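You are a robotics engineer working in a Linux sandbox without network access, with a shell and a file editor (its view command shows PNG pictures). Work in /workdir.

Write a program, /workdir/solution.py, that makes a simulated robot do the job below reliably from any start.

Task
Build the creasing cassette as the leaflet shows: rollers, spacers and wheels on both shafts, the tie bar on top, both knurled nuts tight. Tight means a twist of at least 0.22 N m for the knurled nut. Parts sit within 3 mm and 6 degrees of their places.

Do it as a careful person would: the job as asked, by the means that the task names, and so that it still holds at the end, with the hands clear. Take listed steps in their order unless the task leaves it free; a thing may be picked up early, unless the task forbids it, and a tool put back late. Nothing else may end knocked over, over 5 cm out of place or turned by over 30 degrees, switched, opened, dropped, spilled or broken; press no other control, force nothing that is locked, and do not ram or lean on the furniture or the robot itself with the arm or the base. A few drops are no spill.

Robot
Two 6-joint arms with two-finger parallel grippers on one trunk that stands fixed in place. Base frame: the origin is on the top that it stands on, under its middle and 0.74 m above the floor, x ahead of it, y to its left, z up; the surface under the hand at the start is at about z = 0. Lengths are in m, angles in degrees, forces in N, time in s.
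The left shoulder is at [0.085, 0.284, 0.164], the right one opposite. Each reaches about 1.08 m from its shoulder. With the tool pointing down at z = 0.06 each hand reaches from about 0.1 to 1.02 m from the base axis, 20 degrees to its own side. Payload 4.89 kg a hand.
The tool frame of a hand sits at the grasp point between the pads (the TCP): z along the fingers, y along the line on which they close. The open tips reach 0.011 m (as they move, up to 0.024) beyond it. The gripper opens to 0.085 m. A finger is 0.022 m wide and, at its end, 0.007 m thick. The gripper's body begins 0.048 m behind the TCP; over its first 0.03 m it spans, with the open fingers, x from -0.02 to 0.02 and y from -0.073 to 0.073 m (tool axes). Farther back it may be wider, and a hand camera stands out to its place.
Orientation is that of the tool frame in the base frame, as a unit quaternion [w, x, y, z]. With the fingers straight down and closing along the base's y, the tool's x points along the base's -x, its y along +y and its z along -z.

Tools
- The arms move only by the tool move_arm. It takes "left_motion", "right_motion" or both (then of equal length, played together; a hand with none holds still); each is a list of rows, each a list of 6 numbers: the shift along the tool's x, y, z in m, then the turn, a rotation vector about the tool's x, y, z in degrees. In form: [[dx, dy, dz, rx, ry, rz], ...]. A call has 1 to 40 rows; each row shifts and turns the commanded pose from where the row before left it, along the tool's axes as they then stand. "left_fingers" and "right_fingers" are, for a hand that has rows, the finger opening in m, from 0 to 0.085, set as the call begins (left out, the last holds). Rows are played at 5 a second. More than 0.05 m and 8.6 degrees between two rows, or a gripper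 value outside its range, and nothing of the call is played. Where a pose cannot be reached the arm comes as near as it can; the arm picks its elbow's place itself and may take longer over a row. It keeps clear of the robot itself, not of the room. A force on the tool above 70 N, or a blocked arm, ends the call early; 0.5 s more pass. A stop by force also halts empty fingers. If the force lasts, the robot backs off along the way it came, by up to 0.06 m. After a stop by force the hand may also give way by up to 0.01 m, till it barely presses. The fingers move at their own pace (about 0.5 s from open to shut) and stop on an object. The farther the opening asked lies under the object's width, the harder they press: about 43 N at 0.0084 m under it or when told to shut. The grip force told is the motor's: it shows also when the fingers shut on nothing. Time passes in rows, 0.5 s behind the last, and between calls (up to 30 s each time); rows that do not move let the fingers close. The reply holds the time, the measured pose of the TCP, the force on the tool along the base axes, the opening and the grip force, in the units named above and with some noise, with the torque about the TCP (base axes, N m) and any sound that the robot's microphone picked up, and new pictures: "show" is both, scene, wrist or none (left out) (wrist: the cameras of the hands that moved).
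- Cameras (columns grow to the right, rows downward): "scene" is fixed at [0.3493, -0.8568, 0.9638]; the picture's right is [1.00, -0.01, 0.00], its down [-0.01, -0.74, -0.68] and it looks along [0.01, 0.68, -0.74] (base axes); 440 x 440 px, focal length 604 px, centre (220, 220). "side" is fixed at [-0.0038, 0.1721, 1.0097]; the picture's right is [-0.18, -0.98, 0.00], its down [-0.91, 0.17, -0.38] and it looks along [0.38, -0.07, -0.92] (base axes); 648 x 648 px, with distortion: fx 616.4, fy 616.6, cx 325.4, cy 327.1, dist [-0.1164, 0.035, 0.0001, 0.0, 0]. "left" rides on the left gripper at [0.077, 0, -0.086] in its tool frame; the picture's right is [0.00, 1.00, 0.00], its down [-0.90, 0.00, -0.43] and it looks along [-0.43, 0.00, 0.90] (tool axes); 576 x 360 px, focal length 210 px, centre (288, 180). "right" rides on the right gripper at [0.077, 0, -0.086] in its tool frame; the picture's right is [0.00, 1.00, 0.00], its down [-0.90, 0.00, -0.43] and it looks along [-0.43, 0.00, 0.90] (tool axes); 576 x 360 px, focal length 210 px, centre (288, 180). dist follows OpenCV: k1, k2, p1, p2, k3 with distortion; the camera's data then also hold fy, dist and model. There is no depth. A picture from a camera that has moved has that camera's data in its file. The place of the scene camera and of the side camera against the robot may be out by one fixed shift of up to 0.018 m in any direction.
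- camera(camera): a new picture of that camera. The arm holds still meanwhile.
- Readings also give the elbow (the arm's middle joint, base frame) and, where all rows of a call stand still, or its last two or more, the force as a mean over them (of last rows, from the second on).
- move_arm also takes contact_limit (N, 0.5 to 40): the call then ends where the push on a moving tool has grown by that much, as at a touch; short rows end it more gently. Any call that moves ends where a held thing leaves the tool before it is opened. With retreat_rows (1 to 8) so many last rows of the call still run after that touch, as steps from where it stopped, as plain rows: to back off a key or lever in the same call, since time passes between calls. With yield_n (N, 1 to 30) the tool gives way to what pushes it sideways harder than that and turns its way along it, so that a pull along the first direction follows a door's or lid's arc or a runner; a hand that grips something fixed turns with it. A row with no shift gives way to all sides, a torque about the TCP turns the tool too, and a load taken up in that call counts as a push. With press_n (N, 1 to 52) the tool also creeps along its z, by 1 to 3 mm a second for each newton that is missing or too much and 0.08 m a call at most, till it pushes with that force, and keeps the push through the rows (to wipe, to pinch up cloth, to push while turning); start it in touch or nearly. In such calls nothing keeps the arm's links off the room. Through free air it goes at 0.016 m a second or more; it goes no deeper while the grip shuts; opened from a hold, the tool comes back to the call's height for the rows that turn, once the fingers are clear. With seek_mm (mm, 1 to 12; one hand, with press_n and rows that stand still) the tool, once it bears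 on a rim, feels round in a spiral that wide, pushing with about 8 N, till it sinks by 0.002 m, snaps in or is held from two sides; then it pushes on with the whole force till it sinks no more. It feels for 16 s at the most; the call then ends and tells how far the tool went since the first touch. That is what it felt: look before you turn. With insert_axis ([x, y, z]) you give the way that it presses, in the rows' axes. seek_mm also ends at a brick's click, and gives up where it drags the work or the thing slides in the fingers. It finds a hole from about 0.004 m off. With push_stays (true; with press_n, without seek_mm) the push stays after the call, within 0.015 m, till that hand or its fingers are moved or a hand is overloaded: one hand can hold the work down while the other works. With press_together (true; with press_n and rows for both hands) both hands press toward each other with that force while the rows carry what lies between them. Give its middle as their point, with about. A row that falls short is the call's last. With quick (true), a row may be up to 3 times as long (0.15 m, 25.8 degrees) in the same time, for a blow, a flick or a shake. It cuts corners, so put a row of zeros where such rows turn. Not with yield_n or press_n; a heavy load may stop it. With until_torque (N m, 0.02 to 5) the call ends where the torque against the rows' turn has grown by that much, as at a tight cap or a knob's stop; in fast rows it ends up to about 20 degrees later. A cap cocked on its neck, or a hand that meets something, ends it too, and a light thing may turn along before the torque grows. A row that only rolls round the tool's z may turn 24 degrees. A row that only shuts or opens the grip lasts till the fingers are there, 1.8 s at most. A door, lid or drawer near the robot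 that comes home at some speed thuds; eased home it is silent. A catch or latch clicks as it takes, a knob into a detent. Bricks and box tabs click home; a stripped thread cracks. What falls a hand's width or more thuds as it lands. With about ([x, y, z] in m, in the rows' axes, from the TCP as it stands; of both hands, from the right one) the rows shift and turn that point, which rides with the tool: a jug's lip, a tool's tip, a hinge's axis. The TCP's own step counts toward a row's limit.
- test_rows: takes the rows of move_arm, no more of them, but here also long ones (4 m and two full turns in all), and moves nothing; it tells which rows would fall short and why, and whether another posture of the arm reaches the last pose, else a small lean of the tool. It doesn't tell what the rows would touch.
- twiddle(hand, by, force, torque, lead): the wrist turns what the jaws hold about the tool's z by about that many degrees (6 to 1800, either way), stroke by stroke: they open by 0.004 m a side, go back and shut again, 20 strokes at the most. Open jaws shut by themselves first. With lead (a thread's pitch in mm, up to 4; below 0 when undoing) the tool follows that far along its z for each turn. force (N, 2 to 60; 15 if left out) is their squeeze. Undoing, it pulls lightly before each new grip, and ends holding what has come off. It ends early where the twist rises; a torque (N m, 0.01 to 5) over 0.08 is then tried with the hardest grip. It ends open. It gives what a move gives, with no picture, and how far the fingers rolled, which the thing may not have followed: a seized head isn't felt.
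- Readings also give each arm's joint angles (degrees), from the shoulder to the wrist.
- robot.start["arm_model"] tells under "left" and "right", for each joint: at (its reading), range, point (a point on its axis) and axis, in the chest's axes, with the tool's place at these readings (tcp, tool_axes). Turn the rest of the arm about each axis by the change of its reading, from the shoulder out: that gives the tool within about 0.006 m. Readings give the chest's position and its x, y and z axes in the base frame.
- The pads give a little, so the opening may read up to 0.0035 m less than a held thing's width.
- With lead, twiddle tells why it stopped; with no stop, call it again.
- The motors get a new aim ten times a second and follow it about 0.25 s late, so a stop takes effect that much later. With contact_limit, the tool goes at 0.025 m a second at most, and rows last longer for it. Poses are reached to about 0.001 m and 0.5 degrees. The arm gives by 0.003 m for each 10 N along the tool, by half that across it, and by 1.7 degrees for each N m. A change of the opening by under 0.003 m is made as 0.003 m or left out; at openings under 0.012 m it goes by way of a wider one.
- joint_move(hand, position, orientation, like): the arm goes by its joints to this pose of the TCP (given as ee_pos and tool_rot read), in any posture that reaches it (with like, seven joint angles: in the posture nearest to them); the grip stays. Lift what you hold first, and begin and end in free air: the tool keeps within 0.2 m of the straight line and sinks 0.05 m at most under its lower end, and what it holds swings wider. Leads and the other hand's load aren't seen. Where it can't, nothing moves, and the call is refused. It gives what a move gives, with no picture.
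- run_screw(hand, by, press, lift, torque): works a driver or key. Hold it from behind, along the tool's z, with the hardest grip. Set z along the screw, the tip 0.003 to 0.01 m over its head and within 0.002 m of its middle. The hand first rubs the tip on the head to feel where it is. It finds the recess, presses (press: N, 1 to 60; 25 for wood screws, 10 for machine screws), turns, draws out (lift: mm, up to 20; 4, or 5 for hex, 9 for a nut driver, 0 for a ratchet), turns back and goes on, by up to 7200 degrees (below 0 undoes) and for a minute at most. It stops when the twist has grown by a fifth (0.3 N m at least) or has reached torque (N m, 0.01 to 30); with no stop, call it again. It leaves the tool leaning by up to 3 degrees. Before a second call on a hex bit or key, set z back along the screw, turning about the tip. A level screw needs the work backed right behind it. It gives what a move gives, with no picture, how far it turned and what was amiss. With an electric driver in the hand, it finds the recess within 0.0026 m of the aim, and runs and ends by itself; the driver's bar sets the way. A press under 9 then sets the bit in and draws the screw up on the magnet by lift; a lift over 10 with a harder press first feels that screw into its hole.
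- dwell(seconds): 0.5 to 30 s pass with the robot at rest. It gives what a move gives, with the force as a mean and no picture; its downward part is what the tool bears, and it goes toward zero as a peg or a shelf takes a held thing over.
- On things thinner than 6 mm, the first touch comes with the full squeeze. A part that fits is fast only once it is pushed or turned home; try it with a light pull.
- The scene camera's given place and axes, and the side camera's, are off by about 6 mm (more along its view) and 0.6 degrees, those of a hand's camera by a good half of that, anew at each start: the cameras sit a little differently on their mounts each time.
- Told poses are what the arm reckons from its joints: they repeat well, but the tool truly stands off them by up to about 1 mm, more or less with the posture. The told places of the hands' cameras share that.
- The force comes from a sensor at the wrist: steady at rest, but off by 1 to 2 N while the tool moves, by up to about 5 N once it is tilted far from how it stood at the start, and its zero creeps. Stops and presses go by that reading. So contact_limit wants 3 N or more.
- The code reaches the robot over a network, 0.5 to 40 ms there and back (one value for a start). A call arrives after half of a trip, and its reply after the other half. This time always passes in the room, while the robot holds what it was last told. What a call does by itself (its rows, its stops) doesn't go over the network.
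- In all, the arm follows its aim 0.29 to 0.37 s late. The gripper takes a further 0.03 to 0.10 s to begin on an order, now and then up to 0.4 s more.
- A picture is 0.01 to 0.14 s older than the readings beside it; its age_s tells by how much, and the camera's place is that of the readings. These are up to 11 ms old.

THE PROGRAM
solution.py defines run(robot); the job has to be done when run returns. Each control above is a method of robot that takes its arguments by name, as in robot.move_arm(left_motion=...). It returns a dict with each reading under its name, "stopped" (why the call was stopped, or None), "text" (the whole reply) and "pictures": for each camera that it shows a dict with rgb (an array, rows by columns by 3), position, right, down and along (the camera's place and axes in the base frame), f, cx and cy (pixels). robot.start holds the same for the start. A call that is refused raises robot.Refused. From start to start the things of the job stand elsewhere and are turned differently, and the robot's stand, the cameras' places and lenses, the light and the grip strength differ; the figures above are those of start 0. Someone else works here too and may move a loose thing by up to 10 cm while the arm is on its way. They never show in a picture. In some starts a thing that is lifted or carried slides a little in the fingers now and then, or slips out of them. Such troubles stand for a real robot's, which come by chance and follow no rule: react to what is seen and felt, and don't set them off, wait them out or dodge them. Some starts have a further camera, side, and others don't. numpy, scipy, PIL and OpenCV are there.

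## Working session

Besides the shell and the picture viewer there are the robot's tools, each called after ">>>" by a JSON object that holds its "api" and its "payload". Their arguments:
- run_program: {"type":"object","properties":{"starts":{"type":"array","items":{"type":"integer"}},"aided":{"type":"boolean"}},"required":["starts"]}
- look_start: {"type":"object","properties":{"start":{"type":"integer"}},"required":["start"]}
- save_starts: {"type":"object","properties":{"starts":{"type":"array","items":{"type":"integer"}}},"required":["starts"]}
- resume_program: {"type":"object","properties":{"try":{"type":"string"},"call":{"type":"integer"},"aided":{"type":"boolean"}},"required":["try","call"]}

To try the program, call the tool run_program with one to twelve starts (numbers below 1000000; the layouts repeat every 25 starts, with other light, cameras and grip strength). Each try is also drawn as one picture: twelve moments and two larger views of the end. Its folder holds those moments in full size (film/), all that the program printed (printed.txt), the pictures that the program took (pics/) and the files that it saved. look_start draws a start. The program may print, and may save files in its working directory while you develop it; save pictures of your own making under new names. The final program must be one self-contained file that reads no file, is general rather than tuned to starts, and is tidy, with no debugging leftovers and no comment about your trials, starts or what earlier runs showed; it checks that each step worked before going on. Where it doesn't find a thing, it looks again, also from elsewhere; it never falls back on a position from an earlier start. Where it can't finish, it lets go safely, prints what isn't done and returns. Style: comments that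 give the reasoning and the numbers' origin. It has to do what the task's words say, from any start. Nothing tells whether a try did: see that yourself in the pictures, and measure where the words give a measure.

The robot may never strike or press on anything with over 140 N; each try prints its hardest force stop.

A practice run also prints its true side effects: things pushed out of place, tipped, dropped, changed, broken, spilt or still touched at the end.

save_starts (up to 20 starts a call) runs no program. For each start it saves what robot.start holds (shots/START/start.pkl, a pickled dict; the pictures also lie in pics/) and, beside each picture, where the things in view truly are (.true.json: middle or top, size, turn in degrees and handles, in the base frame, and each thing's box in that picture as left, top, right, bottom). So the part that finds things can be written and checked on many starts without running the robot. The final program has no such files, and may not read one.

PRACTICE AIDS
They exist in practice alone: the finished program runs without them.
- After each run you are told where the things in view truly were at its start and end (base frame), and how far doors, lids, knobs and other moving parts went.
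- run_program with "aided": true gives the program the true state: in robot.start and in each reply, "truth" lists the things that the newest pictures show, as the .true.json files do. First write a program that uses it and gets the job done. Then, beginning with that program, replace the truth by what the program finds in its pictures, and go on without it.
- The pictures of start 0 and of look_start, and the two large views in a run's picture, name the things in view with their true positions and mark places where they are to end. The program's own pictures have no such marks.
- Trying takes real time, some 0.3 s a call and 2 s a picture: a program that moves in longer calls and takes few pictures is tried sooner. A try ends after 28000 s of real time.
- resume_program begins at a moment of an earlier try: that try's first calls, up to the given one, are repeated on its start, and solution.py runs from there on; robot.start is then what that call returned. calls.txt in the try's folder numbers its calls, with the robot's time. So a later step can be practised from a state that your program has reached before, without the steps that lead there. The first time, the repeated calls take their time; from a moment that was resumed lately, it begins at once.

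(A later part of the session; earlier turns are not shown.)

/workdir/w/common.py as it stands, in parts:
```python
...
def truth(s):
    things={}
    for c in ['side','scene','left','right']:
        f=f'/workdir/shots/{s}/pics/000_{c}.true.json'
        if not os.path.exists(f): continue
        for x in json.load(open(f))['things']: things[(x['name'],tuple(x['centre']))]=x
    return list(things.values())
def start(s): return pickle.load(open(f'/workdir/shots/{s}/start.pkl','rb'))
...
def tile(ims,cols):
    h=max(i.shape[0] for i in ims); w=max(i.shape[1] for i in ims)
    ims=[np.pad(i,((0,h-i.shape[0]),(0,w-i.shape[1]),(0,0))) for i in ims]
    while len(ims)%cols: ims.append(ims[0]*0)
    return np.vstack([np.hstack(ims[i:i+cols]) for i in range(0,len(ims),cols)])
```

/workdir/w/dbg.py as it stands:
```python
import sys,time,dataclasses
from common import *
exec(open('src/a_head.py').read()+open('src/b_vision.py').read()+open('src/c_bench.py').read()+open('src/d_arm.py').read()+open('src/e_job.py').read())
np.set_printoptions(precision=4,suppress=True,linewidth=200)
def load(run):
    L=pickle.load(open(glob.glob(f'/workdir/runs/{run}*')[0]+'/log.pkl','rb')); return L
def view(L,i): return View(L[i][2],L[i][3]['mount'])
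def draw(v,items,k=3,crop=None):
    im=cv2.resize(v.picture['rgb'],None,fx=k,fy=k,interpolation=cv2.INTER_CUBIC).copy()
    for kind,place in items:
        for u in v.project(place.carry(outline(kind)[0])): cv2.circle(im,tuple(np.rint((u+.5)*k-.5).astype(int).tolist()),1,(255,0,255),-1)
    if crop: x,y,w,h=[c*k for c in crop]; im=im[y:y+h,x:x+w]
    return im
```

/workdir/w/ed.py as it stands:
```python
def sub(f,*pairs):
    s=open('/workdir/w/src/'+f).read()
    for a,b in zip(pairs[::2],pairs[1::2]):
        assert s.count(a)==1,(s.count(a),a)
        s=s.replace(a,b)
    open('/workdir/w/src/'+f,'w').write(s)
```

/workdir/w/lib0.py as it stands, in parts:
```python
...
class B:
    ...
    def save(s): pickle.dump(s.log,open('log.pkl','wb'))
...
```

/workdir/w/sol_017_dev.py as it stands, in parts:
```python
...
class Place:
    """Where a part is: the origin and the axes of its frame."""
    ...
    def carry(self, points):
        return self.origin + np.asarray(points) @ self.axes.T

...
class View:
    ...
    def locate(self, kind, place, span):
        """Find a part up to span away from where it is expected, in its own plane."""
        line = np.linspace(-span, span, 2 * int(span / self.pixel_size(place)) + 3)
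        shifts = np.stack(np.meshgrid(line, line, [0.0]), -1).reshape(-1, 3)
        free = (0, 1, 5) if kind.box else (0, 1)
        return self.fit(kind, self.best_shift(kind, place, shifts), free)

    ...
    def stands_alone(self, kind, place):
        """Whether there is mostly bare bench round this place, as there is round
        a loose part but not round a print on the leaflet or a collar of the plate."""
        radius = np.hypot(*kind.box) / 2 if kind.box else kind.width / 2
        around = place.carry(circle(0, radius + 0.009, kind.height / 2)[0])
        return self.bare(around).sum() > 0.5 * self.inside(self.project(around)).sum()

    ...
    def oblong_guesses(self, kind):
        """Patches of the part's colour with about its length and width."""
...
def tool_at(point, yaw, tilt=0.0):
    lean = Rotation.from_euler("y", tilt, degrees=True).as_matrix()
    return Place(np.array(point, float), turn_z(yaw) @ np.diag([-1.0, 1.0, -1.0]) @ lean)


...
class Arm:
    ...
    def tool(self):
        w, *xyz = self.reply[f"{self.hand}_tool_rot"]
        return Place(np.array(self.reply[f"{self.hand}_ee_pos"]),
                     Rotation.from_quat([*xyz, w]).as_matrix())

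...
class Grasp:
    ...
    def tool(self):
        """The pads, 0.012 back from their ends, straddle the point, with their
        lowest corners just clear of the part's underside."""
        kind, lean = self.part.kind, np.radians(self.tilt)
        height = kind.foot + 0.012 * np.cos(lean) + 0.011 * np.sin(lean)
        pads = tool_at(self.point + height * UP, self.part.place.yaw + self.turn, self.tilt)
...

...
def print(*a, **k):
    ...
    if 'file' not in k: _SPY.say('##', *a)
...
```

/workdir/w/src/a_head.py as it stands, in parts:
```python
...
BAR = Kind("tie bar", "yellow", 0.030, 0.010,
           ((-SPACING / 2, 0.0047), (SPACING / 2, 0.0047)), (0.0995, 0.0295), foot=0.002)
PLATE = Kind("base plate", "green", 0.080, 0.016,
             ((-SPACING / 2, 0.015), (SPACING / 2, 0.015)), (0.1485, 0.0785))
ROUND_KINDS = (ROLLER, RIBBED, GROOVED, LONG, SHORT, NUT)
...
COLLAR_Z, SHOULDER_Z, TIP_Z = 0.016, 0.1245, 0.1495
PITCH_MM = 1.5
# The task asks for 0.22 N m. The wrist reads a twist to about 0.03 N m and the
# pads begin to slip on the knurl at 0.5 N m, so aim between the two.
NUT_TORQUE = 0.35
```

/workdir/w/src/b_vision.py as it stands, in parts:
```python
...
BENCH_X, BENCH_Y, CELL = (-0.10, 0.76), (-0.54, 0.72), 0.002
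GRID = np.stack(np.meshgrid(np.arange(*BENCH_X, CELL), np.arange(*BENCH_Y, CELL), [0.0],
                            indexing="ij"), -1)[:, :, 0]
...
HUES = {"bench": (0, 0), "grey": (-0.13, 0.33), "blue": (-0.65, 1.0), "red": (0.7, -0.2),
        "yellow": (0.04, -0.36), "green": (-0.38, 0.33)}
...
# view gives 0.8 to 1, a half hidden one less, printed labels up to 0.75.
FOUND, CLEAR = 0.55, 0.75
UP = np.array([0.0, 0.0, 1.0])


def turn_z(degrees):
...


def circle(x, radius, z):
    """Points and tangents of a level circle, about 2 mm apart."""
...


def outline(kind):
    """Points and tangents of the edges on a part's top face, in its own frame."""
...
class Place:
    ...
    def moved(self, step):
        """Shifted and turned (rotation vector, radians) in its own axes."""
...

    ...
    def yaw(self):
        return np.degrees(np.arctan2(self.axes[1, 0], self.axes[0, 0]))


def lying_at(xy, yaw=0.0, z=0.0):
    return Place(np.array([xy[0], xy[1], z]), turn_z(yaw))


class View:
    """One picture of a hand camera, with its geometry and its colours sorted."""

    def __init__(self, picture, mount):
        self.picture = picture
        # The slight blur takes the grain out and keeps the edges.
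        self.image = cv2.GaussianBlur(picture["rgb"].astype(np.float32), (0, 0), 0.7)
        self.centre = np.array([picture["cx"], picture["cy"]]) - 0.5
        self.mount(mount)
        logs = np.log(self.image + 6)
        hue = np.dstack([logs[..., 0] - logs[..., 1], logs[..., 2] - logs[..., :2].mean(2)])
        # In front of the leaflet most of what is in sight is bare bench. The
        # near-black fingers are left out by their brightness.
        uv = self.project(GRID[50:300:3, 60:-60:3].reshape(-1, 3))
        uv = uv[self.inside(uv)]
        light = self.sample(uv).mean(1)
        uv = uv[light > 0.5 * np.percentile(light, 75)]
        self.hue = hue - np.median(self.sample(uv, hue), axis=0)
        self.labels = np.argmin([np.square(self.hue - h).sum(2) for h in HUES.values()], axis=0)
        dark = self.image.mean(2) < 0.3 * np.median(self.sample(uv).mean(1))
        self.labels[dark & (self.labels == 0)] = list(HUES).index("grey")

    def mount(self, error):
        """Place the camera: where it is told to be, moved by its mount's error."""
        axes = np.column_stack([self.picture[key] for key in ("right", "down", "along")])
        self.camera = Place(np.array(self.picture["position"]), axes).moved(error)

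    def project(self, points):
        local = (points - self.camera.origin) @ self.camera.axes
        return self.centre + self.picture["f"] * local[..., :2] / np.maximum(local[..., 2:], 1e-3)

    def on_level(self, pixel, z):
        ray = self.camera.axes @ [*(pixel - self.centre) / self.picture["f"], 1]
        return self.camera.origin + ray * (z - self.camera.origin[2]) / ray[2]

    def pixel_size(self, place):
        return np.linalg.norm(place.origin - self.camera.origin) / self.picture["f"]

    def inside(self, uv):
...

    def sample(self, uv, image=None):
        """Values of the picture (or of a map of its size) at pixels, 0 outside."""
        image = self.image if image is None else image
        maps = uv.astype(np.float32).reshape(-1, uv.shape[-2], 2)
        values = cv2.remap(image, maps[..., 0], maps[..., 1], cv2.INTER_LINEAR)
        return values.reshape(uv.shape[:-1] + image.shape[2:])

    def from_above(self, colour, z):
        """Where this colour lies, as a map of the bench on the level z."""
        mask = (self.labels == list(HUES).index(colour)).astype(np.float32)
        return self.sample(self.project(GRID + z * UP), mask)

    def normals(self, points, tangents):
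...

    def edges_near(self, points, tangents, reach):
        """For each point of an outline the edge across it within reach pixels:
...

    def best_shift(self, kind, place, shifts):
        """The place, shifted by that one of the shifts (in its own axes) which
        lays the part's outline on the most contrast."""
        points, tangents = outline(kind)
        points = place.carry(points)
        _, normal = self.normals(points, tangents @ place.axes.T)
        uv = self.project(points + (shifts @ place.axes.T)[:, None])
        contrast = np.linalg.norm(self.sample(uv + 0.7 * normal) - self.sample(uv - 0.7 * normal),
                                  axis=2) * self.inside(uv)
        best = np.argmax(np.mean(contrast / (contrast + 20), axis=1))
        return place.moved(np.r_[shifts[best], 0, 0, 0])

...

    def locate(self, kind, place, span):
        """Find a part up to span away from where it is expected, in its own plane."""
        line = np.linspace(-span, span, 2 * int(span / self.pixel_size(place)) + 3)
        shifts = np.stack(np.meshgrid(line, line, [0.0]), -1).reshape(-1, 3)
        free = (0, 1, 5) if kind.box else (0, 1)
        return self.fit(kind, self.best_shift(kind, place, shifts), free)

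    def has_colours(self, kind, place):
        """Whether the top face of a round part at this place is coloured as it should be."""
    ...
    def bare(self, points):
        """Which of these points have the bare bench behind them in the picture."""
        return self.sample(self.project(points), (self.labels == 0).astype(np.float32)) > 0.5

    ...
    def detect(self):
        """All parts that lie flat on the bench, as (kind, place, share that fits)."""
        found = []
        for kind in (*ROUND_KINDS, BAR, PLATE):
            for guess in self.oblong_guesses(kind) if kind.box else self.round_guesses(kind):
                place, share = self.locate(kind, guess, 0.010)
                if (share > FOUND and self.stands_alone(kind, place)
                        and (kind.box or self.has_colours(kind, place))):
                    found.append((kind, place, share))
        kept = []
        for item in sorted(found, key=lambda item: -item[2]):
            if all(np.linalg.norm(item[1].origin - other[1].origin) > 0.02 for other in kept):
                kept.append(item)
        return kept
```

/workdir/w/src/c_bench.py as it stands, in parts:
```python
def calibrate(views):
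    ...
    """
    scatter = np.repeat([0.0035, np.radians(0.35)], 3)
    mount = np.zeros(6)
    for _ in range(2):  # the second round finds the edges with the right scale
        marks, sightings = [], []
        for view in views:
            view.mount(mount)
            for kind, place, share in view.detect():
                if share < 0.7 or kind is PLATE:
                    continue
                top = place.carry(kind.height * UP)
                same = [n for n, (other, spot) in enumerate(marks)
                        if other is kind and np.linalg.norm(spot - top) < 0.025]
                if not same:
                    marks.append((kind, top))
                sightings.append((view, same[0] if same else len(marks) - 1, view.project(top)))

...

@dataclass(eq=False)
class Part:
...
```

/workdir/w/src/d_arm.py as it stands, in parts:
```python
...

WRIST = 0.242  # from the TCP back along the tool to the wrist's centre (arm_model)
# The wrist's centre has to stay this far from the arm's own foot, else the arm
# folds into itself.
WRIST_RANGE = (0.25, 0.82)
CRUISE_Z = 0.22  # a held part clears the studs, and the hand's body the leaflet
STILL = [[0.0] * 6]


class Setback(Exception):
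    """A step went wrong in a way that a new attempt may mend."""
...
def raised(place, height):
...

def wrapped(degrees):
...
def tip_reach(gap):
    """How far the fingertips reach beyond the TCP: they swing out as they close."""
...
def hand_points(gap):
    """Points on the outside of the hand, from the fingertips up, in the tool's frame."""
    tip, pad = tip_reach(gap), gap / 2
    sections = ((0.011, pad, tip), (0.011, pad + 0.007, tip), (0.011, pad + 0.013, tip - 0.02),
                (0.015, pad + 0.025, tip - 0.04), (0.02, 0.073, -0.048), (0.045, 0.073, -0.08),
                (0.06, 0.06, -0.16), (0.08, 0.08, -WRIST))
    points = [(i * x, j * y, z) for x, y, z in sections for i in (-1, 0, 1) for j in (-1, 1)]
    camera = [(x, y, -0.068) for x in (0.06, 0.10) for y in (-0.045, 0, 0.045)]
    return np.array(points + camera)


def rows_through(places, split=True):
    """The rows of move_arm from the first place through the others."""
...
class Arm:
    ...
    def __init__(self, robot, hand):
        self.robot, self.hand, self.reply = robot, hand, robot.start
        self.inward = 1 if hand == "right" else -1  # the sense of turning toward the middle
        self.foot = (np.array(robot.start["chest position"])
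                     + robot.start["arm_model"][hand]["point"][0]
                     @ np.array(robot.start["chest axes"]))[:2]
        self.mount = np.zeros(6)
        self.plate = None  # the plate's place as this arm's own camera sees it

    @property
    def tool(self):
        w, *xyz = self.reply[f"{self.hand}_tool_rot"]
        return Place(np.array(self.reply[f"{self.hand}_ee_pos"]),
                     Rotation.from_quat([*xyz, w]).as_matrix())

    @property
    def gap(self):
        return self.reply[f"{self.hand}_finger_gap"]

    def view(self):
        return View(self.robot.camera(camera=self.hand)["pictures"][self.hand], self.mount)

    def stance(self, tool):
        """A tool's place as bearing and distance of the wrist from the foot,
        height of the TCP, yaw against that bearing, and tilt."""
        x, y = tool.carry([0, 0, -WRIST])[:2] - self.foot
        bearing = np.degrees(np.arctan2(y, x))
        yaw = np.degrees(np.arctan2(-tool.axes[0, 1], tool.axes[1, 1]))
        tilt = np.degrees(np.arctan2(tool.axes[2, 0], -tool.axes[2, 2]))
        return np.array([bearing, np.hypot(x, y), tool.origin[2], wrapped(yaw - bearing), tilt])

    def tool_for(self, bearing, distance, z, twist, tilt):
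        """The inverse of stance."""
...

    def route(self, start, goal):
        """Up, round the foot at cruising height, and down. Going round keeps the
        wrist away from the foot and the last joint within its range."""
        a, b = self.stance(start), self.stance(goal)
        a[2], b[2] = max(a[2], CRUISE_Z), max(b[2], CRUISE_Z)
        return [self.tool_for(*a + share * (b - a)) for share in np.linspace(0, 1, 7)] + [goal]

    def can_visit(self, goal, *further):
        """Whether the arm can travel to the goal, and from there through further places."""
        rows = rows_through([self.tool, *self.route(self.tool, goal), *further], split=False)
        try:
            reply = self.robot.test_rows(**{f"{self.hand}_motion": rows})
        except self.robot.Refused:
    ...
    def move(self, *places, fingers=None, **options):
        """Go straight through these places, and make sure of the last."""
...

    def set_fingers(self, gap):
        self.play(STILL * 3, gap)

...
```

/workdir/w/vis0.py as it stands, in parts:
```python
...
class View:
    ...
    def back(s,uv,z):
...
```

View /workdir/w/v.png

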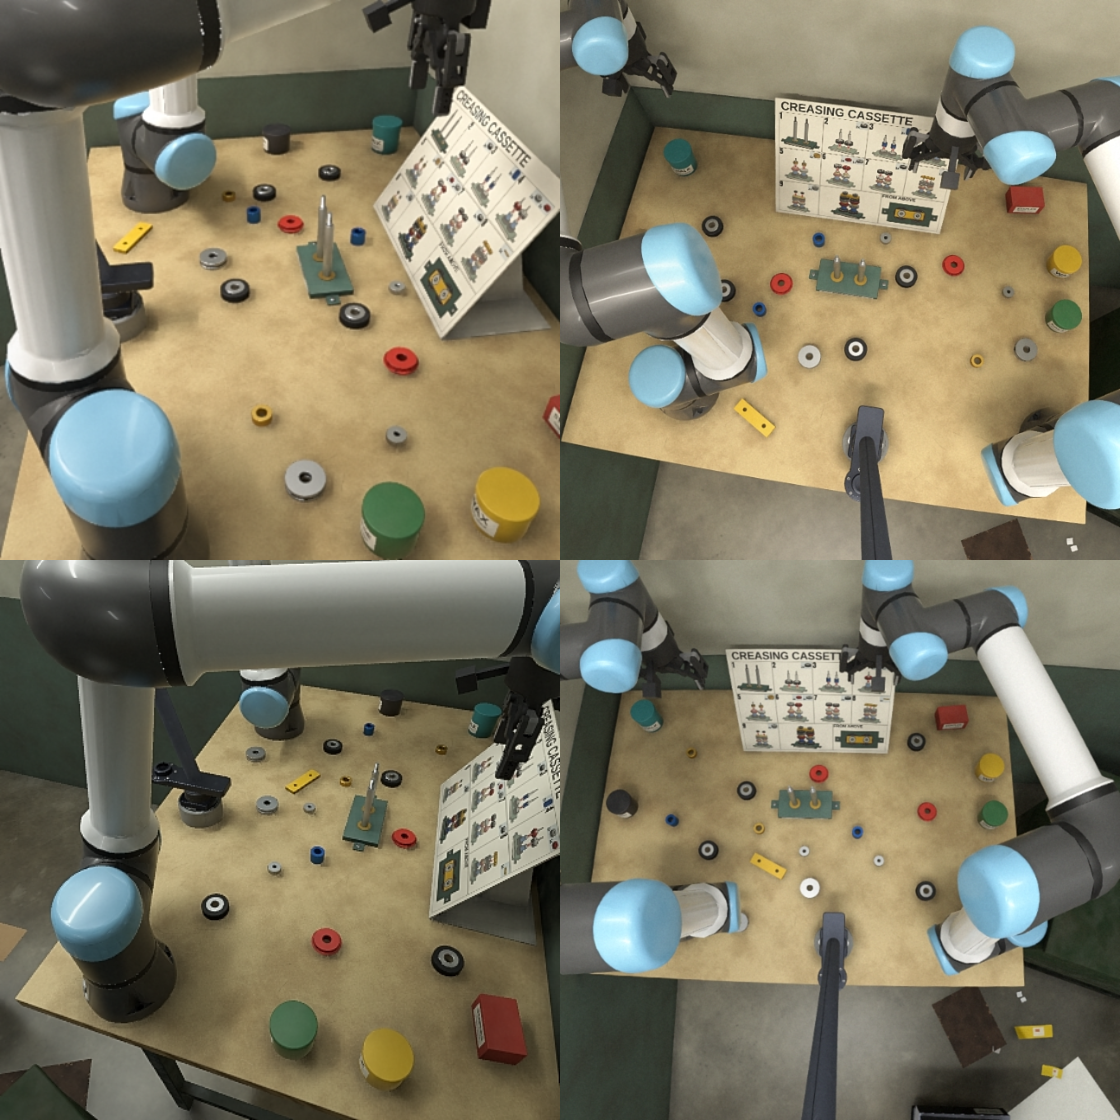

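```bash
cd /workdir/w
cat > t6.py <<'EOF'
from dbg import *
def elbow(foot,tool):
    w=tool.carry([0,0,-WRIST])-(*foot,0.164)
    h=np.arctan2(w[1],w[0])+np.arcsin(0.134/np.hypot(*w[:2]))
    ahead=np.array([np.cos(h),np.sin(h),0]); side=np.array([-ahead[1],ahead[0],0])
    link=np.cross(tool.axes[:,2],side); w=w-0.1*link/np.linalg.norm(link)
    x,z=w@ahead,w[2]; d=np.hypot(x,z)
    a=np.arctan2(z,x)+np.arccos((0.425**2+d*d-0.392**2)/(2*0.425*d))
    return np.r_[foot,0.164]+0.425*(np.cos(a)*ahead+np.sin(a)*UP)
for s in (0,11,14):
    st=start(s)
    for h,f in (('left',(0.06,0.42)),('right',(0.06,-0.42))):
        w,*q=st[h+'_tool_rot']; t=Place(np.array(st[h+'_ee_pos']),Rotation.from_quat([*q,w]).as_matrix())
        print(h,elbow(np.array(f),t),st[h+'_elbow'])
for run,i,p in (('017_start14',40,(0.0449,0.2381,0.1846)),('017_start14',40,(0.045,0.2383,0.2205)),('017_start14',40,(0.0451,0.2518,0.0262)),('017_start14',40,(0.0451,0.2518,0.06)),('017_start11',57,(0.0069,0.209,0.213))):
    L=load(run); ax=L[i][3]['tool'][1]
    yaw=np.degrees(np.arctan2(-ax[0,1],ax[1,1]))
    print(run,yaw,elbow(np.array((0.06,0.42)),tool_at(p,yaw,25)))
L=load('017_start3'); ims=[]
for i in range(len(L)):
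    v=view(L,i); g=v.oblong_guesses(PLATE)
    out=[(np.round(p.origin[:2],3),round(p.yaw),round(s,2),v.stands_alone(PLATE,p)) for p,s in [v.locate(PLATE,x,0.01) for x in g]]
    print(i,L[i][1],out)
    if i<8: ims.append(np.hstack([v.picture['rgb'],(np.array([[0,0,0],[128,128,128],[0,0,255],[255,0,0],[255,255,0],[0,255,0]],np.uint8)[v.labels])]))
save('v',tile([ims[k] for k in (0,2,4)],1))
EOF
python3 t6.py
```

```text
left [-0.0237  0.4043  0.5804] [-0.0218, 0.397, 0.58]
right [ 0.0623 -0.4169  0.589 ] [0.061, -0.4119, 0.589]
left [0.0855 0.4326 0.588 ] [0.0878, 0.4261, 0.5881]
right [ 0.0857 -0.3824  0.5866] [0.0971, -0.3931, 0.5871]
left [0.013  0.4157 0.5864] [0.014, 0.4091, 0.5858]
right [ 0.1252 -0.3486  0.5779] [0.147, -0.3767, 0.578]
017_start14 -89.90340829369316 [-0.0351  0.6232  0.5249]
017_start14 -89.90340829369316 [-0.0381  0.6292  0.5207]
017_start14 -89.90340829369316 [0.0043 0.5316 0.5703]
017_start14 -89.90340829369316 [-0.016   0.5723  0.5534]
017_start11 -120.72414456357863 [0.0414 0.61   0.5437]
0 right []
1 right []
2 right []
3 right []
4 left [(array([0.37 , 0.086]), -89, 0.3, np.True_)]
5 left []
6 left []
7 left []
8 right []
9 right []
10 right []
11 right [(array([-0.081, -0.461]), -91, 0.2, np.False_)]
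12 right [(array([-0.032, -0.503]), 2, 0.25, np.False_)]
13 left [(array([0.377, 0.09 ]), -90, 0.45, np.True_)]
14 left []
15 left []
16 left []
17 left []
```

View /workdir/w/v.png

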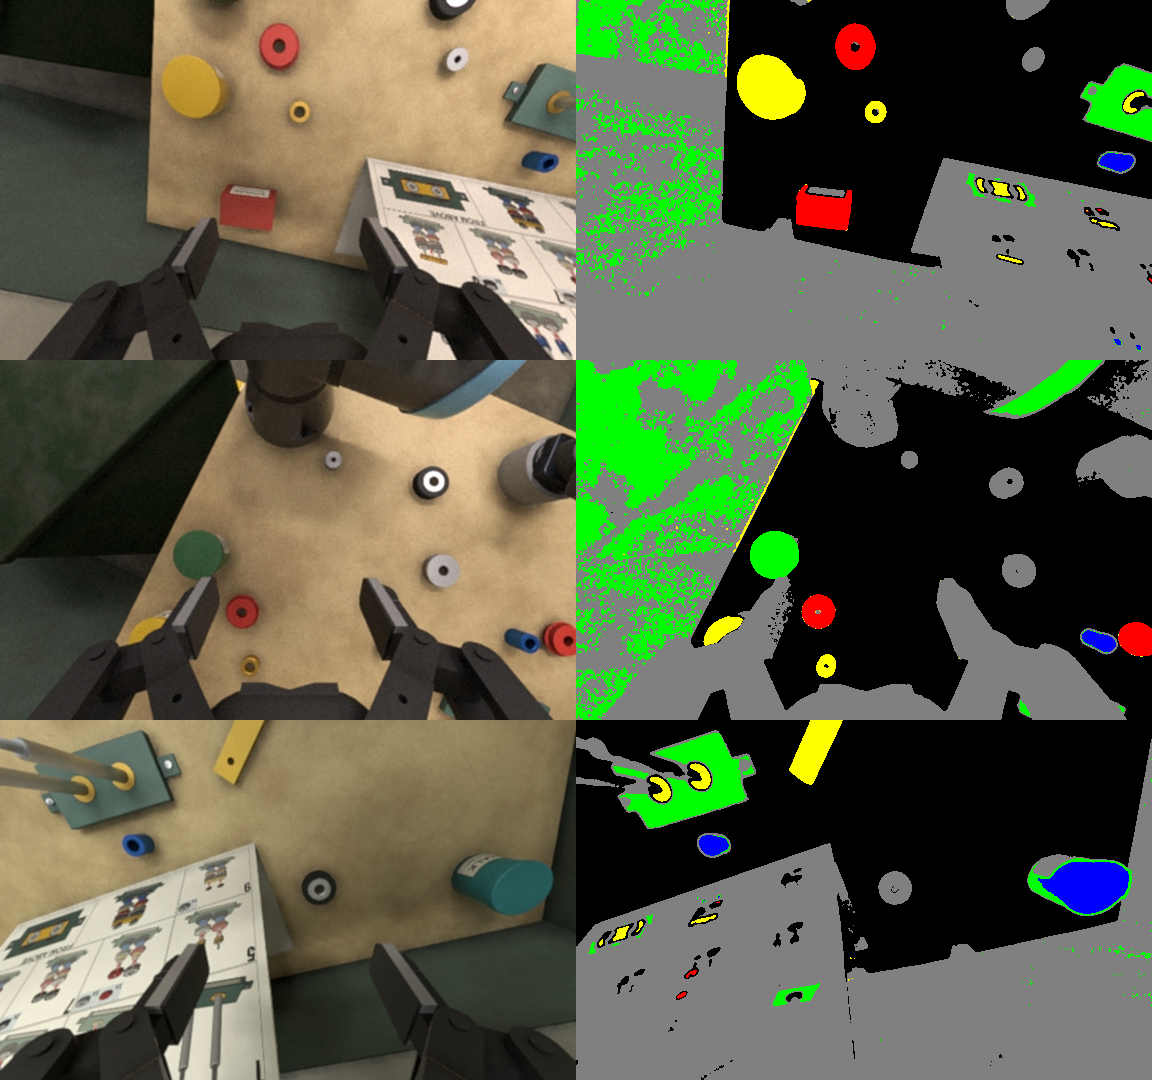

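```bash
cd /workdir
for f in runs/01[57]_start*/trace.txt; do grep -q "left the tool\|left the fingers\|tipped" $f && { echo "== $f"; grep -B3 -A1 "left the tool\|left the fingers\|tipped" $f | grep -v "^##" | sed 's/{.*//' | cut -c1-200; }; done; echo; for s in 2 6 19 4 5 8; do echo "-- $s"; grep ">> take\|>> inspect" runs/017_start$s/trace.txt | sed 's/.*>> //; s/seat//' | paste -sd' ' | sed 's/  */ /g; s/take/\n/g; s/inspect/->/g' | awk '{gsub(/[\[\]]/," "); if (NF>=7) printf "%.1f,%.1f ", ($5-$1)*1000, ($7-$3)*1000}'; echo; done; python3 -c "
import pickle,numpy as np
m=pickle.load(open('runs/017_start14/map.pkl','rb'))['bare']; ys=np.where(m[50:300].mean(0)>0.3)[0]; print(-0.54+0.002*ys[[0,-1]]); xs=np.where(m.mean(1)>0.15)[0]; print(-0.1+0.002*xs[[0,-1]])"
```

```text
== runs/017_start19/trace.txt
203 stack/fetch/take/move [2, 8.0] t 406.9 [0.2058, -0.1789, 0.0229] F [-0.5, -0.5, -0.4] gap 0.0692 0.1   
204 stack/fetch/take/set_fingers [3, 0.043] t 408.9 [0.2065, -0.1792, 0.0231] F [-0.1, -0.1, 0.2] gap 0.0512 33.4   
   >> take seat [0.0007 0.     0.0231]
205 stack/fetch/travel/move [19] t 412.0 [0.2982, -0.0198, 0.219] F [0.4, -0.2, -0.2] gap 0.044 0.1 stopped in row 12 (right hand): the held thing left the tool ['heard: thud'] 
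206 recover/move [2] t 413.0 [0.298, -0.0197, 0.22] F [0.3, -0.6, -0.5] gap 0.044 0.0   
== runs/017_start2/trace.txt
181 stack/fetch/take/move [2, 8.0] t 368.7 [0.1157, -0.1654, 0.0228] F [-0.7, 0.1, -0.1] gap 0.0692 0.1   
182 stack/fetch/take/set_fingers [3, 0.043] t 370.4 [0.1157, -0.1654, 0.0227] F [-2.2, -0.5, 1.6] gap 0.0519 22.8   
   >> take seat [0.0001 0.     0.0227]
183 stack/fetch/travel/move [19] t 372.1 [0.1152, -0.1642, 0.2171] F [-0.2, 1.1, -0.9] gap 0.0433 0.0 stopped in row 6 (right hand): the held thing left the tool  
184 recover/move [2] t 373.2 [0.1152, -0.1639, 0.2202] F [-0.4, 1.2, -0.6] gap 0.0433 0.1   
== runs/017_start6/trace.txt
75 stack/fetch/take/move [2, 8.0] t 138.4 [0.4437, 0.4404, 0.023] F [0.2, 0.2, 0.7] gap 0.0691 0.0   
76 stack/fetch/take/set_fingers [3, 0.043] t 139.9 [0.4437, 0.4404, 0.0231] F [0.3, 0.4, 1.2] gap 0.0523 30.6   
   >> take seat [ 0.     -0.      0.0231]
77 stack/fetch/travel/move [19] t 142.4 [0.461, 0.3044, 0.2207] F [0.6, 0.2, 0.0] gap 0.0432 0.1 stopped in row 10 (left hand): the held thing left the tool ['heard: thud'] 
78 recover/move [2] t 143.4 [0.461, 0.3044, 0.2207] F [0.5, 0.4, 0.2] gap 0.0432 0.1   

-- 2
0.1,0.0 0.3,0.0 -0.2,0.0 0.1,0.0 0.0,0.0 0.0,0.0 0.3,0.0 -0.3,0.0 0.8,0.0 -0.2,0.0 0.3,0.0 -0.3,0.0 0.0,0.0 -0.4,0.0 -0.9,0.0 
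-- 6
-0.1,0.0 0.2,0.0 -0.4,0.0 -0.1,0.0 0.3,0.0 -1.1,0.0 0.3,0.0 0.4,0.0 0.2,0.0 -0.2,0.0 0.1,0.0 
-- 19
-0.1,0.0 0.1,0.0 0.0,0.0 -0.4,0.0 0.2,0.0 -0.8,5.7 -1.0,0.0 0.0,0.0 -0.6,0.0 0.6,0.0 -0.3,0.0 0.3,0.0 -0.1,0.0 -0.7,0.0 -0.3,0.0 
-- 4
0.0,0.0 0.2,0.0 -0.7,0.0 -1.0,0.0 0.0,0.0 -0.3,0.0 0.1,0.0 -0.4,0.0 -0.3,0.0 0.0,0.0 0.7,0.0 -0.7,0.0 0.0,0.0 -0.4,0.0 
-- 5
0.0,0.0 0.3,0.0 0.2,0.0 -0.1,0.0 0.2,0.0 -0.2,0.0 -0.6,0.0 -0.2,0.0 -0.1,0.0 0.6,0.0 0.2,0.0 0.2,0.0 0.1,0.0 1.1,0.0 -0.2,0.0 
-- 8
1.0,0.0 0.2,0.0 -0.5,0.0 0.2,0.0 -0.1,0.0 -0.4,0.0 -0.6,0.0 1.3,0.0 0.8,0.0 0.7,0.0 1.2,0.0 0.0,0.0 0.3,0.0 -0.6,0.0 -0.1,0.0 
[-0.512  0.69 ]
[-0.1    0.746]
```

```bash
cd /workdir/w
cp -r src src_017 && cat > e1.py <<'EOF'
from ed import sub
sub('a_head.py',
'''# The task asks for 0.22 N m. The wrist reads a twist to about 0.03 N m and the
# pads begin to slip on the knurl at 0.5 N m, so aim between the two.
NUT_TORQUE = 0.35
''',
'''# Twists in N m. A nut runs down with under 0.05, and the task asks for 0.22. The
# pads slip on the knurl at 0.3 with a grip of 20 N, and at 0.6 with one of 43 N.
SEATED, TIGHT, AMPLE = 0.15, 0.26, 0.5
''')
sub('b_vision.py',
'''        return np.degrees(np.arctan2(self.axes[1, 0], self.axes[0, 0]))
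''',
'''        return np.degrees(np.arctan2(-self.axes[0, 1], self.axes[1, 1]))
''',
'''def lying_at(xy, yaw=0.0, z=0.0):
    return Place(np.array([xy[0], xy[1], z]), turn_z(yaw))
''',
'''def lying_at(xy, yaw=0.0, z=0.0):
    return Place(np.array([xy[0], xy[1], z]), turn_z(yaw))


def contour(kind, place, view):
    """The edges that a part shows in a view, however it lies: those of its nearer
    face and, if it is round and seen askance, its flanks and half its farther rim."""
    eye = (view.camera.origin - place.origin) @ place.axes
    near = kind.height * (eye[2] > kind.height / 2)
    points, tangents = outline(kind)
    pieces = [(points * (1, 1, 0) + near * UP, tangents)]
    if not kind.box and np.hypot(*eye[:2]) > abs(eye[2]):
        rim, along = circle(0, kind.width / 2, kind.height - near)
        front = rim[:, :2] @ eye[:2] > 0
        flank = np.cross(UP, eye) * kind.width / 2 / np.hypot(*eye[:2])
        heights = np.arange(0.002, kind.height - 0.001, 0.002)[:, None] * UP
        pieces += [(rim[front], along[front])]
        pieces += [(heights + side * flank, UP + 0 * heights) for side in (-1, 1)]
    return tuple(np.vstack(column) for column in zip(*pieces))


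def fit(place, free, sights):
    """Lay a part's edges on those of the pictures by changing the free ones of its
    six coordinates. The sights are (view, points, tangents). Gives the place and,
    for each sight, the share of the points that fit."""
    basis = np.eye(6)[list(free)]
    for reach in (2.5, 2.0, 1.5):
        pixels, normal, weight = map(np.concatenate, zip(*(
            view.edges_near(place.carry(points), tangents @ place.axes.T, reach)
            for view, points, tangents in sights)))

        def misses(trial):
            uv = np.vstack([view.project(trial.carry(points)) for view, points, _ in sights])
            return np.sum((uv - pixels) * normal, axis=1)

        for _ in range(3):
            miss = misses(place)
            slopes = np.column_stack([(misses(place.moved(1e-5 * e)) - miss) / 1e-5
                                      for e in basis])
            weighted = slopes.T * weight / (1 + (4 * miss / reach) ** 2)
            step = np.linalg.solve(weighted @ slopes + np.eye(len(basis)), -weighted @ miss)
            place = place.moved(step @ basis)
    ends = np.cumsum([len(points) for _, points, _ in sights])[:-1]
    # From near by, rounded edges and blur count for more than the pixels do.
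    return place, [float(np.mean(w * (np.abs(miss) < max(0.7, 0.0008 / view.pixel_size(place)))))
                   for (view, *_), w, miss in zip(sights, np.split(weight, ends),
                                                  np.split(misses(place), ends))]
''')
s=open('src/b_vision.py').read()
a=s.index('    def best_shift('); b=s.index('    def locate(')
s=s[:a]+'''    def contrast(self, points, tangents, shifts, step=0.7):
        """For each shift of an outline how much contrast lies across it, from 0 to 1.
        It is taken between the pixels one step to either side."""
        _, normal = self.normals(points, tangents)
        uv = self.project(points + shifts[:, None])
        across = self.sample(uv + step * normal) - self.sample(uv - step * normal)
        across = np.linalg.norm(across, axis=2) * self.inside(uv)
        return np.mean(across / (across + 20), axis=1)

    def best_shift(self, kind, place, shifts):
        """The place, shifted by that one of the shifts (in its own axes) which
        lays the part's outline on the most contrast."""
        points, tangents = outline(kind)
        best = np.argmax(self.contrast(place.carry(points), tangents @ place.axes.T,
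                                       shifts @ place.axes.T))
        return place.moved(np.r_[shifts[best], 0, 0, 0])

    def fit(self, kind, place, free):
        """The place of a part's top face, and the share of its outline that fits."""
        place, (share,) = fit(place, free, [(self, *outline(kind))])
        return place, share

'''+s[b:]
open('src/b_vision.py','w').write(s)
sub('b_vision.py',
'''    def sample(self, uv, image=None):
        """Values of the picture (or of a map of its size) at pixels, 0 outside."""
''',
'''    def above_fingers(self, uv):
        """The open fingers reach up to 0.16 focal lengths under the picture's middle."""
        return self.inside(uv) & (uv[..., 1] < self.centre[1] + 0.15 * self.picture["f"])

    def sample(self, uv, image=None):
        """Values of the picture (or of a map of its size) at pixels, 0 outside."""
''',
'''    def from_above(self, colour, z):
        """Where this colour lies, as a map of the bench on the level z."""
        mask = (self.labels == list(HUES).index(colour)).astype(np.float32)
        return self.sample(self.project(GRID + z * UP), mask)
''',
'''    def mask(self, colour):
        return (self.labels == list(HUES).index(colour)).astype(np.float32)

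    def from_above(self, colour, z):
        """Where this colour lies, as a map of the bench on the level z."""
        return self.sample(self.project(GRID + z * UP), self.mask(colour))
''',
'''self.sample(self.project(points), (self.labels == 0).astype(np.float32)) > 0.5''',
'''self.sample(self.project(points), self.mask("bench")) > 0.5''',
'''        """All parts that lie flat on the bench, as (kind, place, share that fits)."""
        found = []
        for kind in (*ROUND_KINDS, BAR, PLATE):''',
'''        """All loose parts that lie flat on the bench, as (kind, place, share that fits)."""
        found = []
        for kind in (*ROUND_KINDS, BAR):''')

s=open('src/c_bench.py').read()
s=s.replace("if share < 0.7 or kind is PLATE:","if share < 0.7:")
a=s.index('@dataclass(eq=False)')
s=s[:a]+'''def patches_of_colour(kind, views, spots):
    """Of these spots in space those that show the part's colour in several views and
    hardly ever the bench or the plate, grouped into patches."""
    votes, against = np.zeros((2, len(spots)))
    for view in views:
        uv = view.project(spots)
        seen = view.above_fingers(uv)
        column, row = uv[seen].T.astype(int)
        # The window is wider than a bore, through which the ground shows.
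        own, ground = (cv2.blur(mask, (17, 17))[row, column] for mask in
                       (view.mask(kind.colour), view.mask("bench") + view.mask("green")))
        votes[seen] += own > 0.3
        against[seen] += ground > 0.75
    spots = spots[(votes >= 2) & (votes > 3 * against)]
    if not len(spots):
        return []
    cells = tuple(np.rint((spots - spots.min(0)) / (2 * CELL)).astype(int).T)
    filled = np.zeros([index.max() + 1 for index in cells], bool)
    filled[cells] = True
    labels, count = ndimage.label(filled)
    patches = [spots[labels[cells] == n] for n in range(1, count + 1)]
    return [patch for patch in patches if len(patch) > 10]


def poses_in(kind, patch, views):
    """Fit a part in any pose into a patch of spots, as (share that fits, place)."""
    middle = patch.mean(0)
    views = [view for view in views if view.above_fingers(view.project(middle))]
    views = sorted(views, key=lambda view: np.linalg.norm(view.camera.origin - middle))[:4]
    if len(views) < 2:
        return []
    if kind.box:  # the patch is as oblong as the part
        x, y = np.linalg.eigh(np.cov(patch[:, :2].T))[1][:, 1]
        turns = product(np.degrees(np.arctan2(y, x)) + (-5, 0, 5), range(-24, 25, 12), (-25, 0, 25))
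    else:
        turns = [(0, 0, 0), *product(range(0, 360, 30), (18, 36, 60), [0]),
                 *product(range(0, 180, 20), [90], [0])]
    starts = []
    for turn in turns:
        axes = Rotation.from_euler("ZYX", turn, degrees=True).as_matrix()
        place = Place(middle - kind.height / 2 * axes[:, 2], axes)
        score = 0
        for view in views:
            points, tangents = contour(kind, place, view)
            score = score + view.contrast(place.carry(points[::2]), tangents[::2] @ axes.T,
                                          patch - middle, step=1.3)
        starts += [(score[n], Place(place.origin + patch[n] - middle, axes))
                   for n in np.argsort(-score)[:2]]
    poses = []
    for _, place in sorted(starts, key=lambda start: -start[0])[:12]:
        for _ in range(2):  # the contour changes with the pose
            place, shares = fit(place, range(6 if kind.box else 5),
                                [(view, *contour(kind, place, view)) for view in views])
        best = views[np.argmax(shares)]
        if (best.camera.origin - place.origin) @ place.axes[:, 2] < 0:  # both faces are alike
            place = place.moved(np.array([0, 0, kind.height, 0, np.pi, 0]))
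        if kind.box or best.has_colours(kind, place):
            poses.append((np.mean(sorted(shares)[-3:]), place))
    return poses


@dataclass(eq=False)
class Part:
    """A part whose place is known."""
    kind: Kind
    place: Place
    evidence: float = 1.0  # grows with each good fit; labels and glints stay near zero

    @property
    def sure(self):
        return self.evidence > 0.3

    @property
    def centre(self):
        return self.place.carry(self.kind.height / 2 * UP)

    @property
    def astray(self):
        """Whether it lies in any other way than flat on the bench."""
        return (self.centre[2] > self.kind.height / 2 + 0.003
                or abs(self.place.axes[2, 2]) < np.cos(np.radians(8)))

    def distances(self):
        """How far each cell of the map is from the part's outline."""
        local = (GRID - self.centre) @ turn_z(self.place.yaw)
        if self.kind.box:
            beyond = np.abs(local[..., :2]) - np.array(self.kind.box) / 2
            return np.linalg.norm(np.maximum(beyond, 0), axis=2)
        return np.hypot(local[..., 0], local[..., 1]) - self.kind.width / 2


class Bench:
    """What the pictures have shown so far: bare bench, loose parts and the cassette."""

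    def __init__(self):
        self.bare = np.zeros(GRID.shape[:2], bool)
        self.parts = []
        self.built = []  # the plate, then all that has been put on it

    def count(self, kind):
        return sum(part.kind is kind and part.sure for part in self.parts)

    def forget(self, part):
        self.parts = [other for other in self.parts if other is not part]

    def update(self, view):
        """Take in a picture. Gives the loose parts that it shows."""
        # The opening drops thin lines where two colours mix to that of the bench.
        self.bare |= ndimage.binary_opening(view.bare(GRID), np.ones((3, 3)))
        seen = []
        for part in self.parts:  # known parts go by their shape, which glare doesn't spoil
            place, share = view.locate(part.kind, part.place, 0.004)
            face = circle(0, 0.4 * part.kind.width, part.kind.height)[0]
            if share > CLEAR:
                part.place, part.evidence = place, part.evidence + share - FOUND
                seen.append(part)
            elif view.bare(part.place.carry(face)).mean() > 0.6:
                self.forget(part)
        for kind, place, share in view.detect():
            near = [part for part in self.parts
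                    if np.linalg.norm((part.place.origin - place.origin)[:2]) < 0.02]
            if any(part in seen or (part.sure and share < CLEAR) for part in near):
                continue
            self.parts = [part for part in self.parts if part not in near]
            evidence = sum(part.evidence for part in near if part.kind is kind)
            self.parts.append(Part(kind, place, evidence + share - FOUND))
            if share > CLEAR:
                seen.append(self.parts[-1])
        return seen

    def add_stray(self, kind, views):
        """Look in these views for a part that isn't on the map. It may have fallen, and
        lie on its side or on something else. Gives whether one was found."""
        tops, height = self.tops(), self.heights()
        known = (tops > 0) | (height < UNKNOWN_Z)
        reach = int(2 * max([kind.width, *kind.box]) / 2 / CELL)
        ceiling = ndimage.maximum_filter(height * known, reach) + kind.width / 2 + 0.004
        spots = np.vstack([(GRID + z * UP)[::2, ::2][(known & (tops + 0.003 < z)
                                                      & (z < ceiling))[::2, ::2]]
                           for z in np.arange(0.005, TIP_Z + 0.02, 2 * CELL)])
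        poses = [pose for patch in patches_of_colour(kind, views, spots)
                 for pose in poses_in(kind, patch, views)]
        for share, place in sorted(poses, key=lambda pose: -pose[0]):
            part = Part(kind, place)
            if share > FOUND and np.linalg.norm(spots - part.centre, axis=1).min() < 0.004:
                if not part.astray:
                    part.place = lying_at(part.centre, place.yaw)
                self.parts.append(part)
                return True
        return False

    def tops(self, without=None):
        """How high the known parts stand on each cell."""
        return np.max([(part.distances() < CELL / 2) * (part.centre[2] + part.kind.height / 2)
                       for part in self.parts + self.built if part.sure and part is not without],
                      axis=0)

    def heights(self, without=None):
        """A cautious height map of the bench, if need be without one part."""
        # Whatever isn't known is taken to be as high as a jar, and to rise away
        # from the robot as steeply as the leaflet leans: 0.265 over 0.19.
        rows = np.arange(len(self.bare))[:, None]
        behind = (rows - np.maximum.accumulate(rows * self.bare, axis=0)) * CELL
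        height = np.where(self.bare, 0, np.maximum(1.4 * behind, UNKNOWN_Z))
        for part in (*self.parts, self.built[0]):  # the strips that a part hid from the camera
            if part.sure or part is without:
                hidden = ~self.bare & (part.distances() < part.kind.height + 0.012)
                height[hidden] = part.kind.height
        if without:
            height[without.distances() < 0.012] = 0
        tops = self.tops(without)
        height = np.where(tops > 0, tops, height)
        for x, _ in PLATE.circles:  # the shafts, with 0.01 to spare
            height[np.linalg.norm(GRID - self.built[0].place.carry([x, 0, 0]), axis=2) < 0.018] = TIP_Z
        return height

    def room(self, without=None):
        """A function that tells how far sideways a set of points is from everything."""
        height = self.heights(without)
        levels = np.r_[np.arange(0.0005, 0.05, 0.002), np.arange(0.05, 0.3, 0.01)]
        gaps = CELL * np.array([cv2.distanceTransform((height < level).astype(np.uint8),
                                                      cv2.DIST_L2, 5) for level in levels])

        def clearance(points):
            cells = np.rint((points[:, :2] - GRID[0, 0, :2]) / CELL).astype(int)
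            index = np.column_stack([np.searchsorted(levels, points[:, 2] - 0.001) - 1, cells])
            return gaps[tuple(np.clip(index, 0, np.array(gaps.shape) - 1).T)].min()
        return clearance


'''
open('src/c_bench.py','w').write(s)
sub('c_bench.py','reach = int(2 * max([kind.width, *kind.box]) / 2 / CELL)','reach = int(max([kind.width, *kind.box]) / CELL)')
sub('b_vision.py','''FOUND, CLEAR = 0.55, 0.75
''','''FOUND, CLEAR = 0.55, 0.75
UNKNOWN_Z = 0.08  # the height of the tallest jar
''')

sub('d_arm.py',
'''WRIST = 0.242  # from the TCP back along the tool to the wrist's centre (arm_model)
''',
'''# The links, from arm_model: the wrist's centre lies back along the tool from the
# TCP, one link ahead of the forearm's end and one link to the side of it.
WRIST, WRIST_AHEAD, WRIST_ASIDE, FOREARM, UPPER_ARM = 0.242, 0.1, 0.134, 0.392, 0.425
''',
'''CRUISE_Z = 0.22  # a held part clears the studs, and the hand's body the leaflet
''',
'''CRUISE_Z = 0.22  # a held part clears the studs, and the hand's body the leaflet
# A wall runs along the bench's left edge at y = 0.69, and the joints' housings
# are 0.07 thick. With the wrist high and near the foot, the elbow swings far back.
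JOINT_Y, CRUISE_DISTANCE = 0.595, 0.33
''',
'''    """Points on the outside of the hand, from the fingertips up, in the tool's frame."""
    tip, pad = tip_reach(gap), gap / 2
    sections = ((0.011, pad, tip), (0.011, pad + 0.007, tip), (0.011, pad + 0.013, tip - 0.02),
                (0.015, pad + 0.025, tip - 0.04), (0.02, 0.073, -0.048), (0.045, 0.073, -0.08),
                (0.06, 0.06, -0.16), (0.08, 0.08, -WRIST))
    points = [(i * x, j * y, z) for x, y, z in sections for i in (-1, 0, 1) for j in (-1, 1)]
    camera = [(x, y, -0.068) for x in (0.06, 0.10) for y in (-0.045, 0, 0.045)]
    return np.array(points + camera)
''',
'''    """Points that fill the hand with some room to spare, in the tool's frame."""
    tip, pad = tip_reach(gap), gap / 2
    fingers = ((0.011, pad, tip), (0.011, pad + 0.007, tip), (0.011, pad + 0.013, tip - 0.014),
               (0.015, pad + 0.025, tip - 0.034))
    body = ((0.02, 0.073, -0.042), (0.045, 0.073, -0.075), (0.05, 0.066, -0.11),
            (0.06, 0.06, -0.15), (0.08, 0.08, -0.19), (0.08, 0.08, -WRIST))
    return np.array([
        *((i * x, j * y, z) for x, y, z in fingers for i in (-1, 0, 1) for j in (-1, 1)),
        *((i * x, j * y, z) for x, y, z in body
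          for i in np.linspace(-1, 1, 5) for j in np.linspace(-1, 1, 7)),
        *product((0.06, 0.08, 0.10), np.linspace(-0.045, 0.045, 5), (-0.064, -0.105))])  # camera
''',
'''        self.foot = (np.array(robot.start["chest position"])
                     + robot.start["arm_model"][hand]["point"][0]
                     @ np.array(robot.start["chest axes"]))[:2]
''',
'''        self.shoulder = (np.array(robot.start["chest position"])
                         + robot.start["arm_model"][hand]["point"][0]
                         @ np.array(robot.start["chest axes"]))
        self.foot = self.shoulder[:2]
''',
'''    def view(self):
''',
'''    @property
    def twist(self):
        """The twist with which the hand turns something clockwise, seen from above."""
        return self.reply[f"{self.hand}_wrist_torque"][2]

    def view(self):
''',
'''        yaw = np.degrees(np.arctan2(-tool.axes[0, 1], tool.axes[1, 1]))
        tilt = np.degrees(np.arctan2(tool.axes[2, 0], -tool.axes[2, 2]))
        return np.array([bearing, np.hypot(x, y), tool.origin[2], wrapped(yaw - bearing), tilt])
''',
'''        tilt = np.degrees(np.arctan2(tool.axes[2, 0], -tool.axes[2, 2]))
        return np.array([bearing, np.hypot(x, y), tool.origin[2], wrapped(tool.yaw - bearing), tilt])
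''',
'''    def route(self, start, goal):
        """Up, round the foot at cruising height, and down. Going round keeps the
        wrist away from the foot and the last joint within its range."""
        a, b = self.stance(start), self.stance(goal)
        a[2], b[2] = max(a[2], CRUISE_Z), max(b[2], CRUISE_Z)
        return [self.tool_for(*a + share * (b - a)) for share in np.linspace(0, 1, 7)] + [goal]

    def can_visit(self, goal, *further):
        """Whether the arm can travel to the goal, and from there through further places."""
        rows = rows_through([self.tool, *self.route(self.tool, goal), *further], split=False)
        try:
''',
'''    def suits(self, tool):
        """Whether the arm can hold the tool there with its forearm clear of the wall."""
        bearing, distance, _, twist, _ = self.stance(tool)
        if not WRIST_RANGE[0] < distance < WRIST_RANGE[1] or abs(twist) > 150:
            return False
        plane = turn_z(bearing - self.inward * np.degrees(np.arcsin(WRIST_ASIDE / distance)))
        link = np.cross(tool.axes[:, 2], plane[:, 1])
        x, _, z = (tool.carry([0, 0, -WRIST]) - WRIST_AHEAD * link / np.linalg.norm(link)
                   - self.shoulder) @ plane
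        span = np.hypot(x, z)
        cosine = (UPPER_ARM ** 2 + span ** 2 - FOREARM ** 2) / (2 * UPPER_ARM * span)
        elbow = UPPER_ARM * np.cos(np.arctan2(z, x) + np.arccos(min(cosine, 1)))
        return self.foot[1] + max(x * plane[1, 0], elbow * plane[1, 0]) < JOINT_Y

    def aloft(self, tool):
        """The stance in which the hand cruises over this place."""
        return np.maximum(self.stance(tool), (-np.inf, CRUISE_DISTANCE, CRUISE_Z, -np.inf, -np.inf))

    def way_up(self, tool):
        """Straight up until clear of the neighbours, then on to cruising height."""
        lift = np.clip(CRUISE_Z - tool.origin[2], 0, 0.04)
        return [raised(tool, lift), self.tool_for(*self.aloft(tool))]

    def route(self, start, goal):
        """Up, round the foot at cruising height, and down. Going round keeps the
        wrist away from the foot and the last joint within its range."""
        a, b = self.aloft(start), self.aloft(goal)
        return [*self.way_up(start),
                *(self.tool_for(*a + n / 6 * (b - a)) for n in range(1, 7)), goal]

    def can_visit(self, goal, *further):
        """Whether the arm can travel to the goal, and from there through further places."""
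        if not all(map(self.suits, (self.tool_for(*self.aloft(goal)), goal, *further))):
            return False
        rows = rows_through([self.tool, *self.route(self.tool, goal), *further], split=False)
        try:
''',
'''    def set_fingers(self, gap):
''',
'''    def rise(self):
        self.move(*self.way_up(self.tool))

    def set_fingers(self, gap):
''')
EOF
python3 e1.py && python3 - <<'EOF'
import sys; sys.path.insert(0,'/workdir/w')
from common import *
P=np.array([t['centre'] for s in range(25) for t in truth(s) if t['name'] not in ('leaflet',) and 'tin' not in t['name'] and any(k in t['name'] for k in ('roller','spacer','wheel','nut','bar'))])
print(P.min(0),P.max(0),len(P)); print(np.round(P[np.argsort(-P[:,1])[:8],:2],3).tolist())
EOF
```

```text
[ 0.018 -0.38   0.005] [0.611 0.547 0.013] 373
[[0.241, 0.547], [0.32, 0.512], [0.463, 0.507], [0.264, 0.504], [0.457, 0.502], [0.371, 0.502], [0.426, 0.486], [0.416, 0.485]]
```

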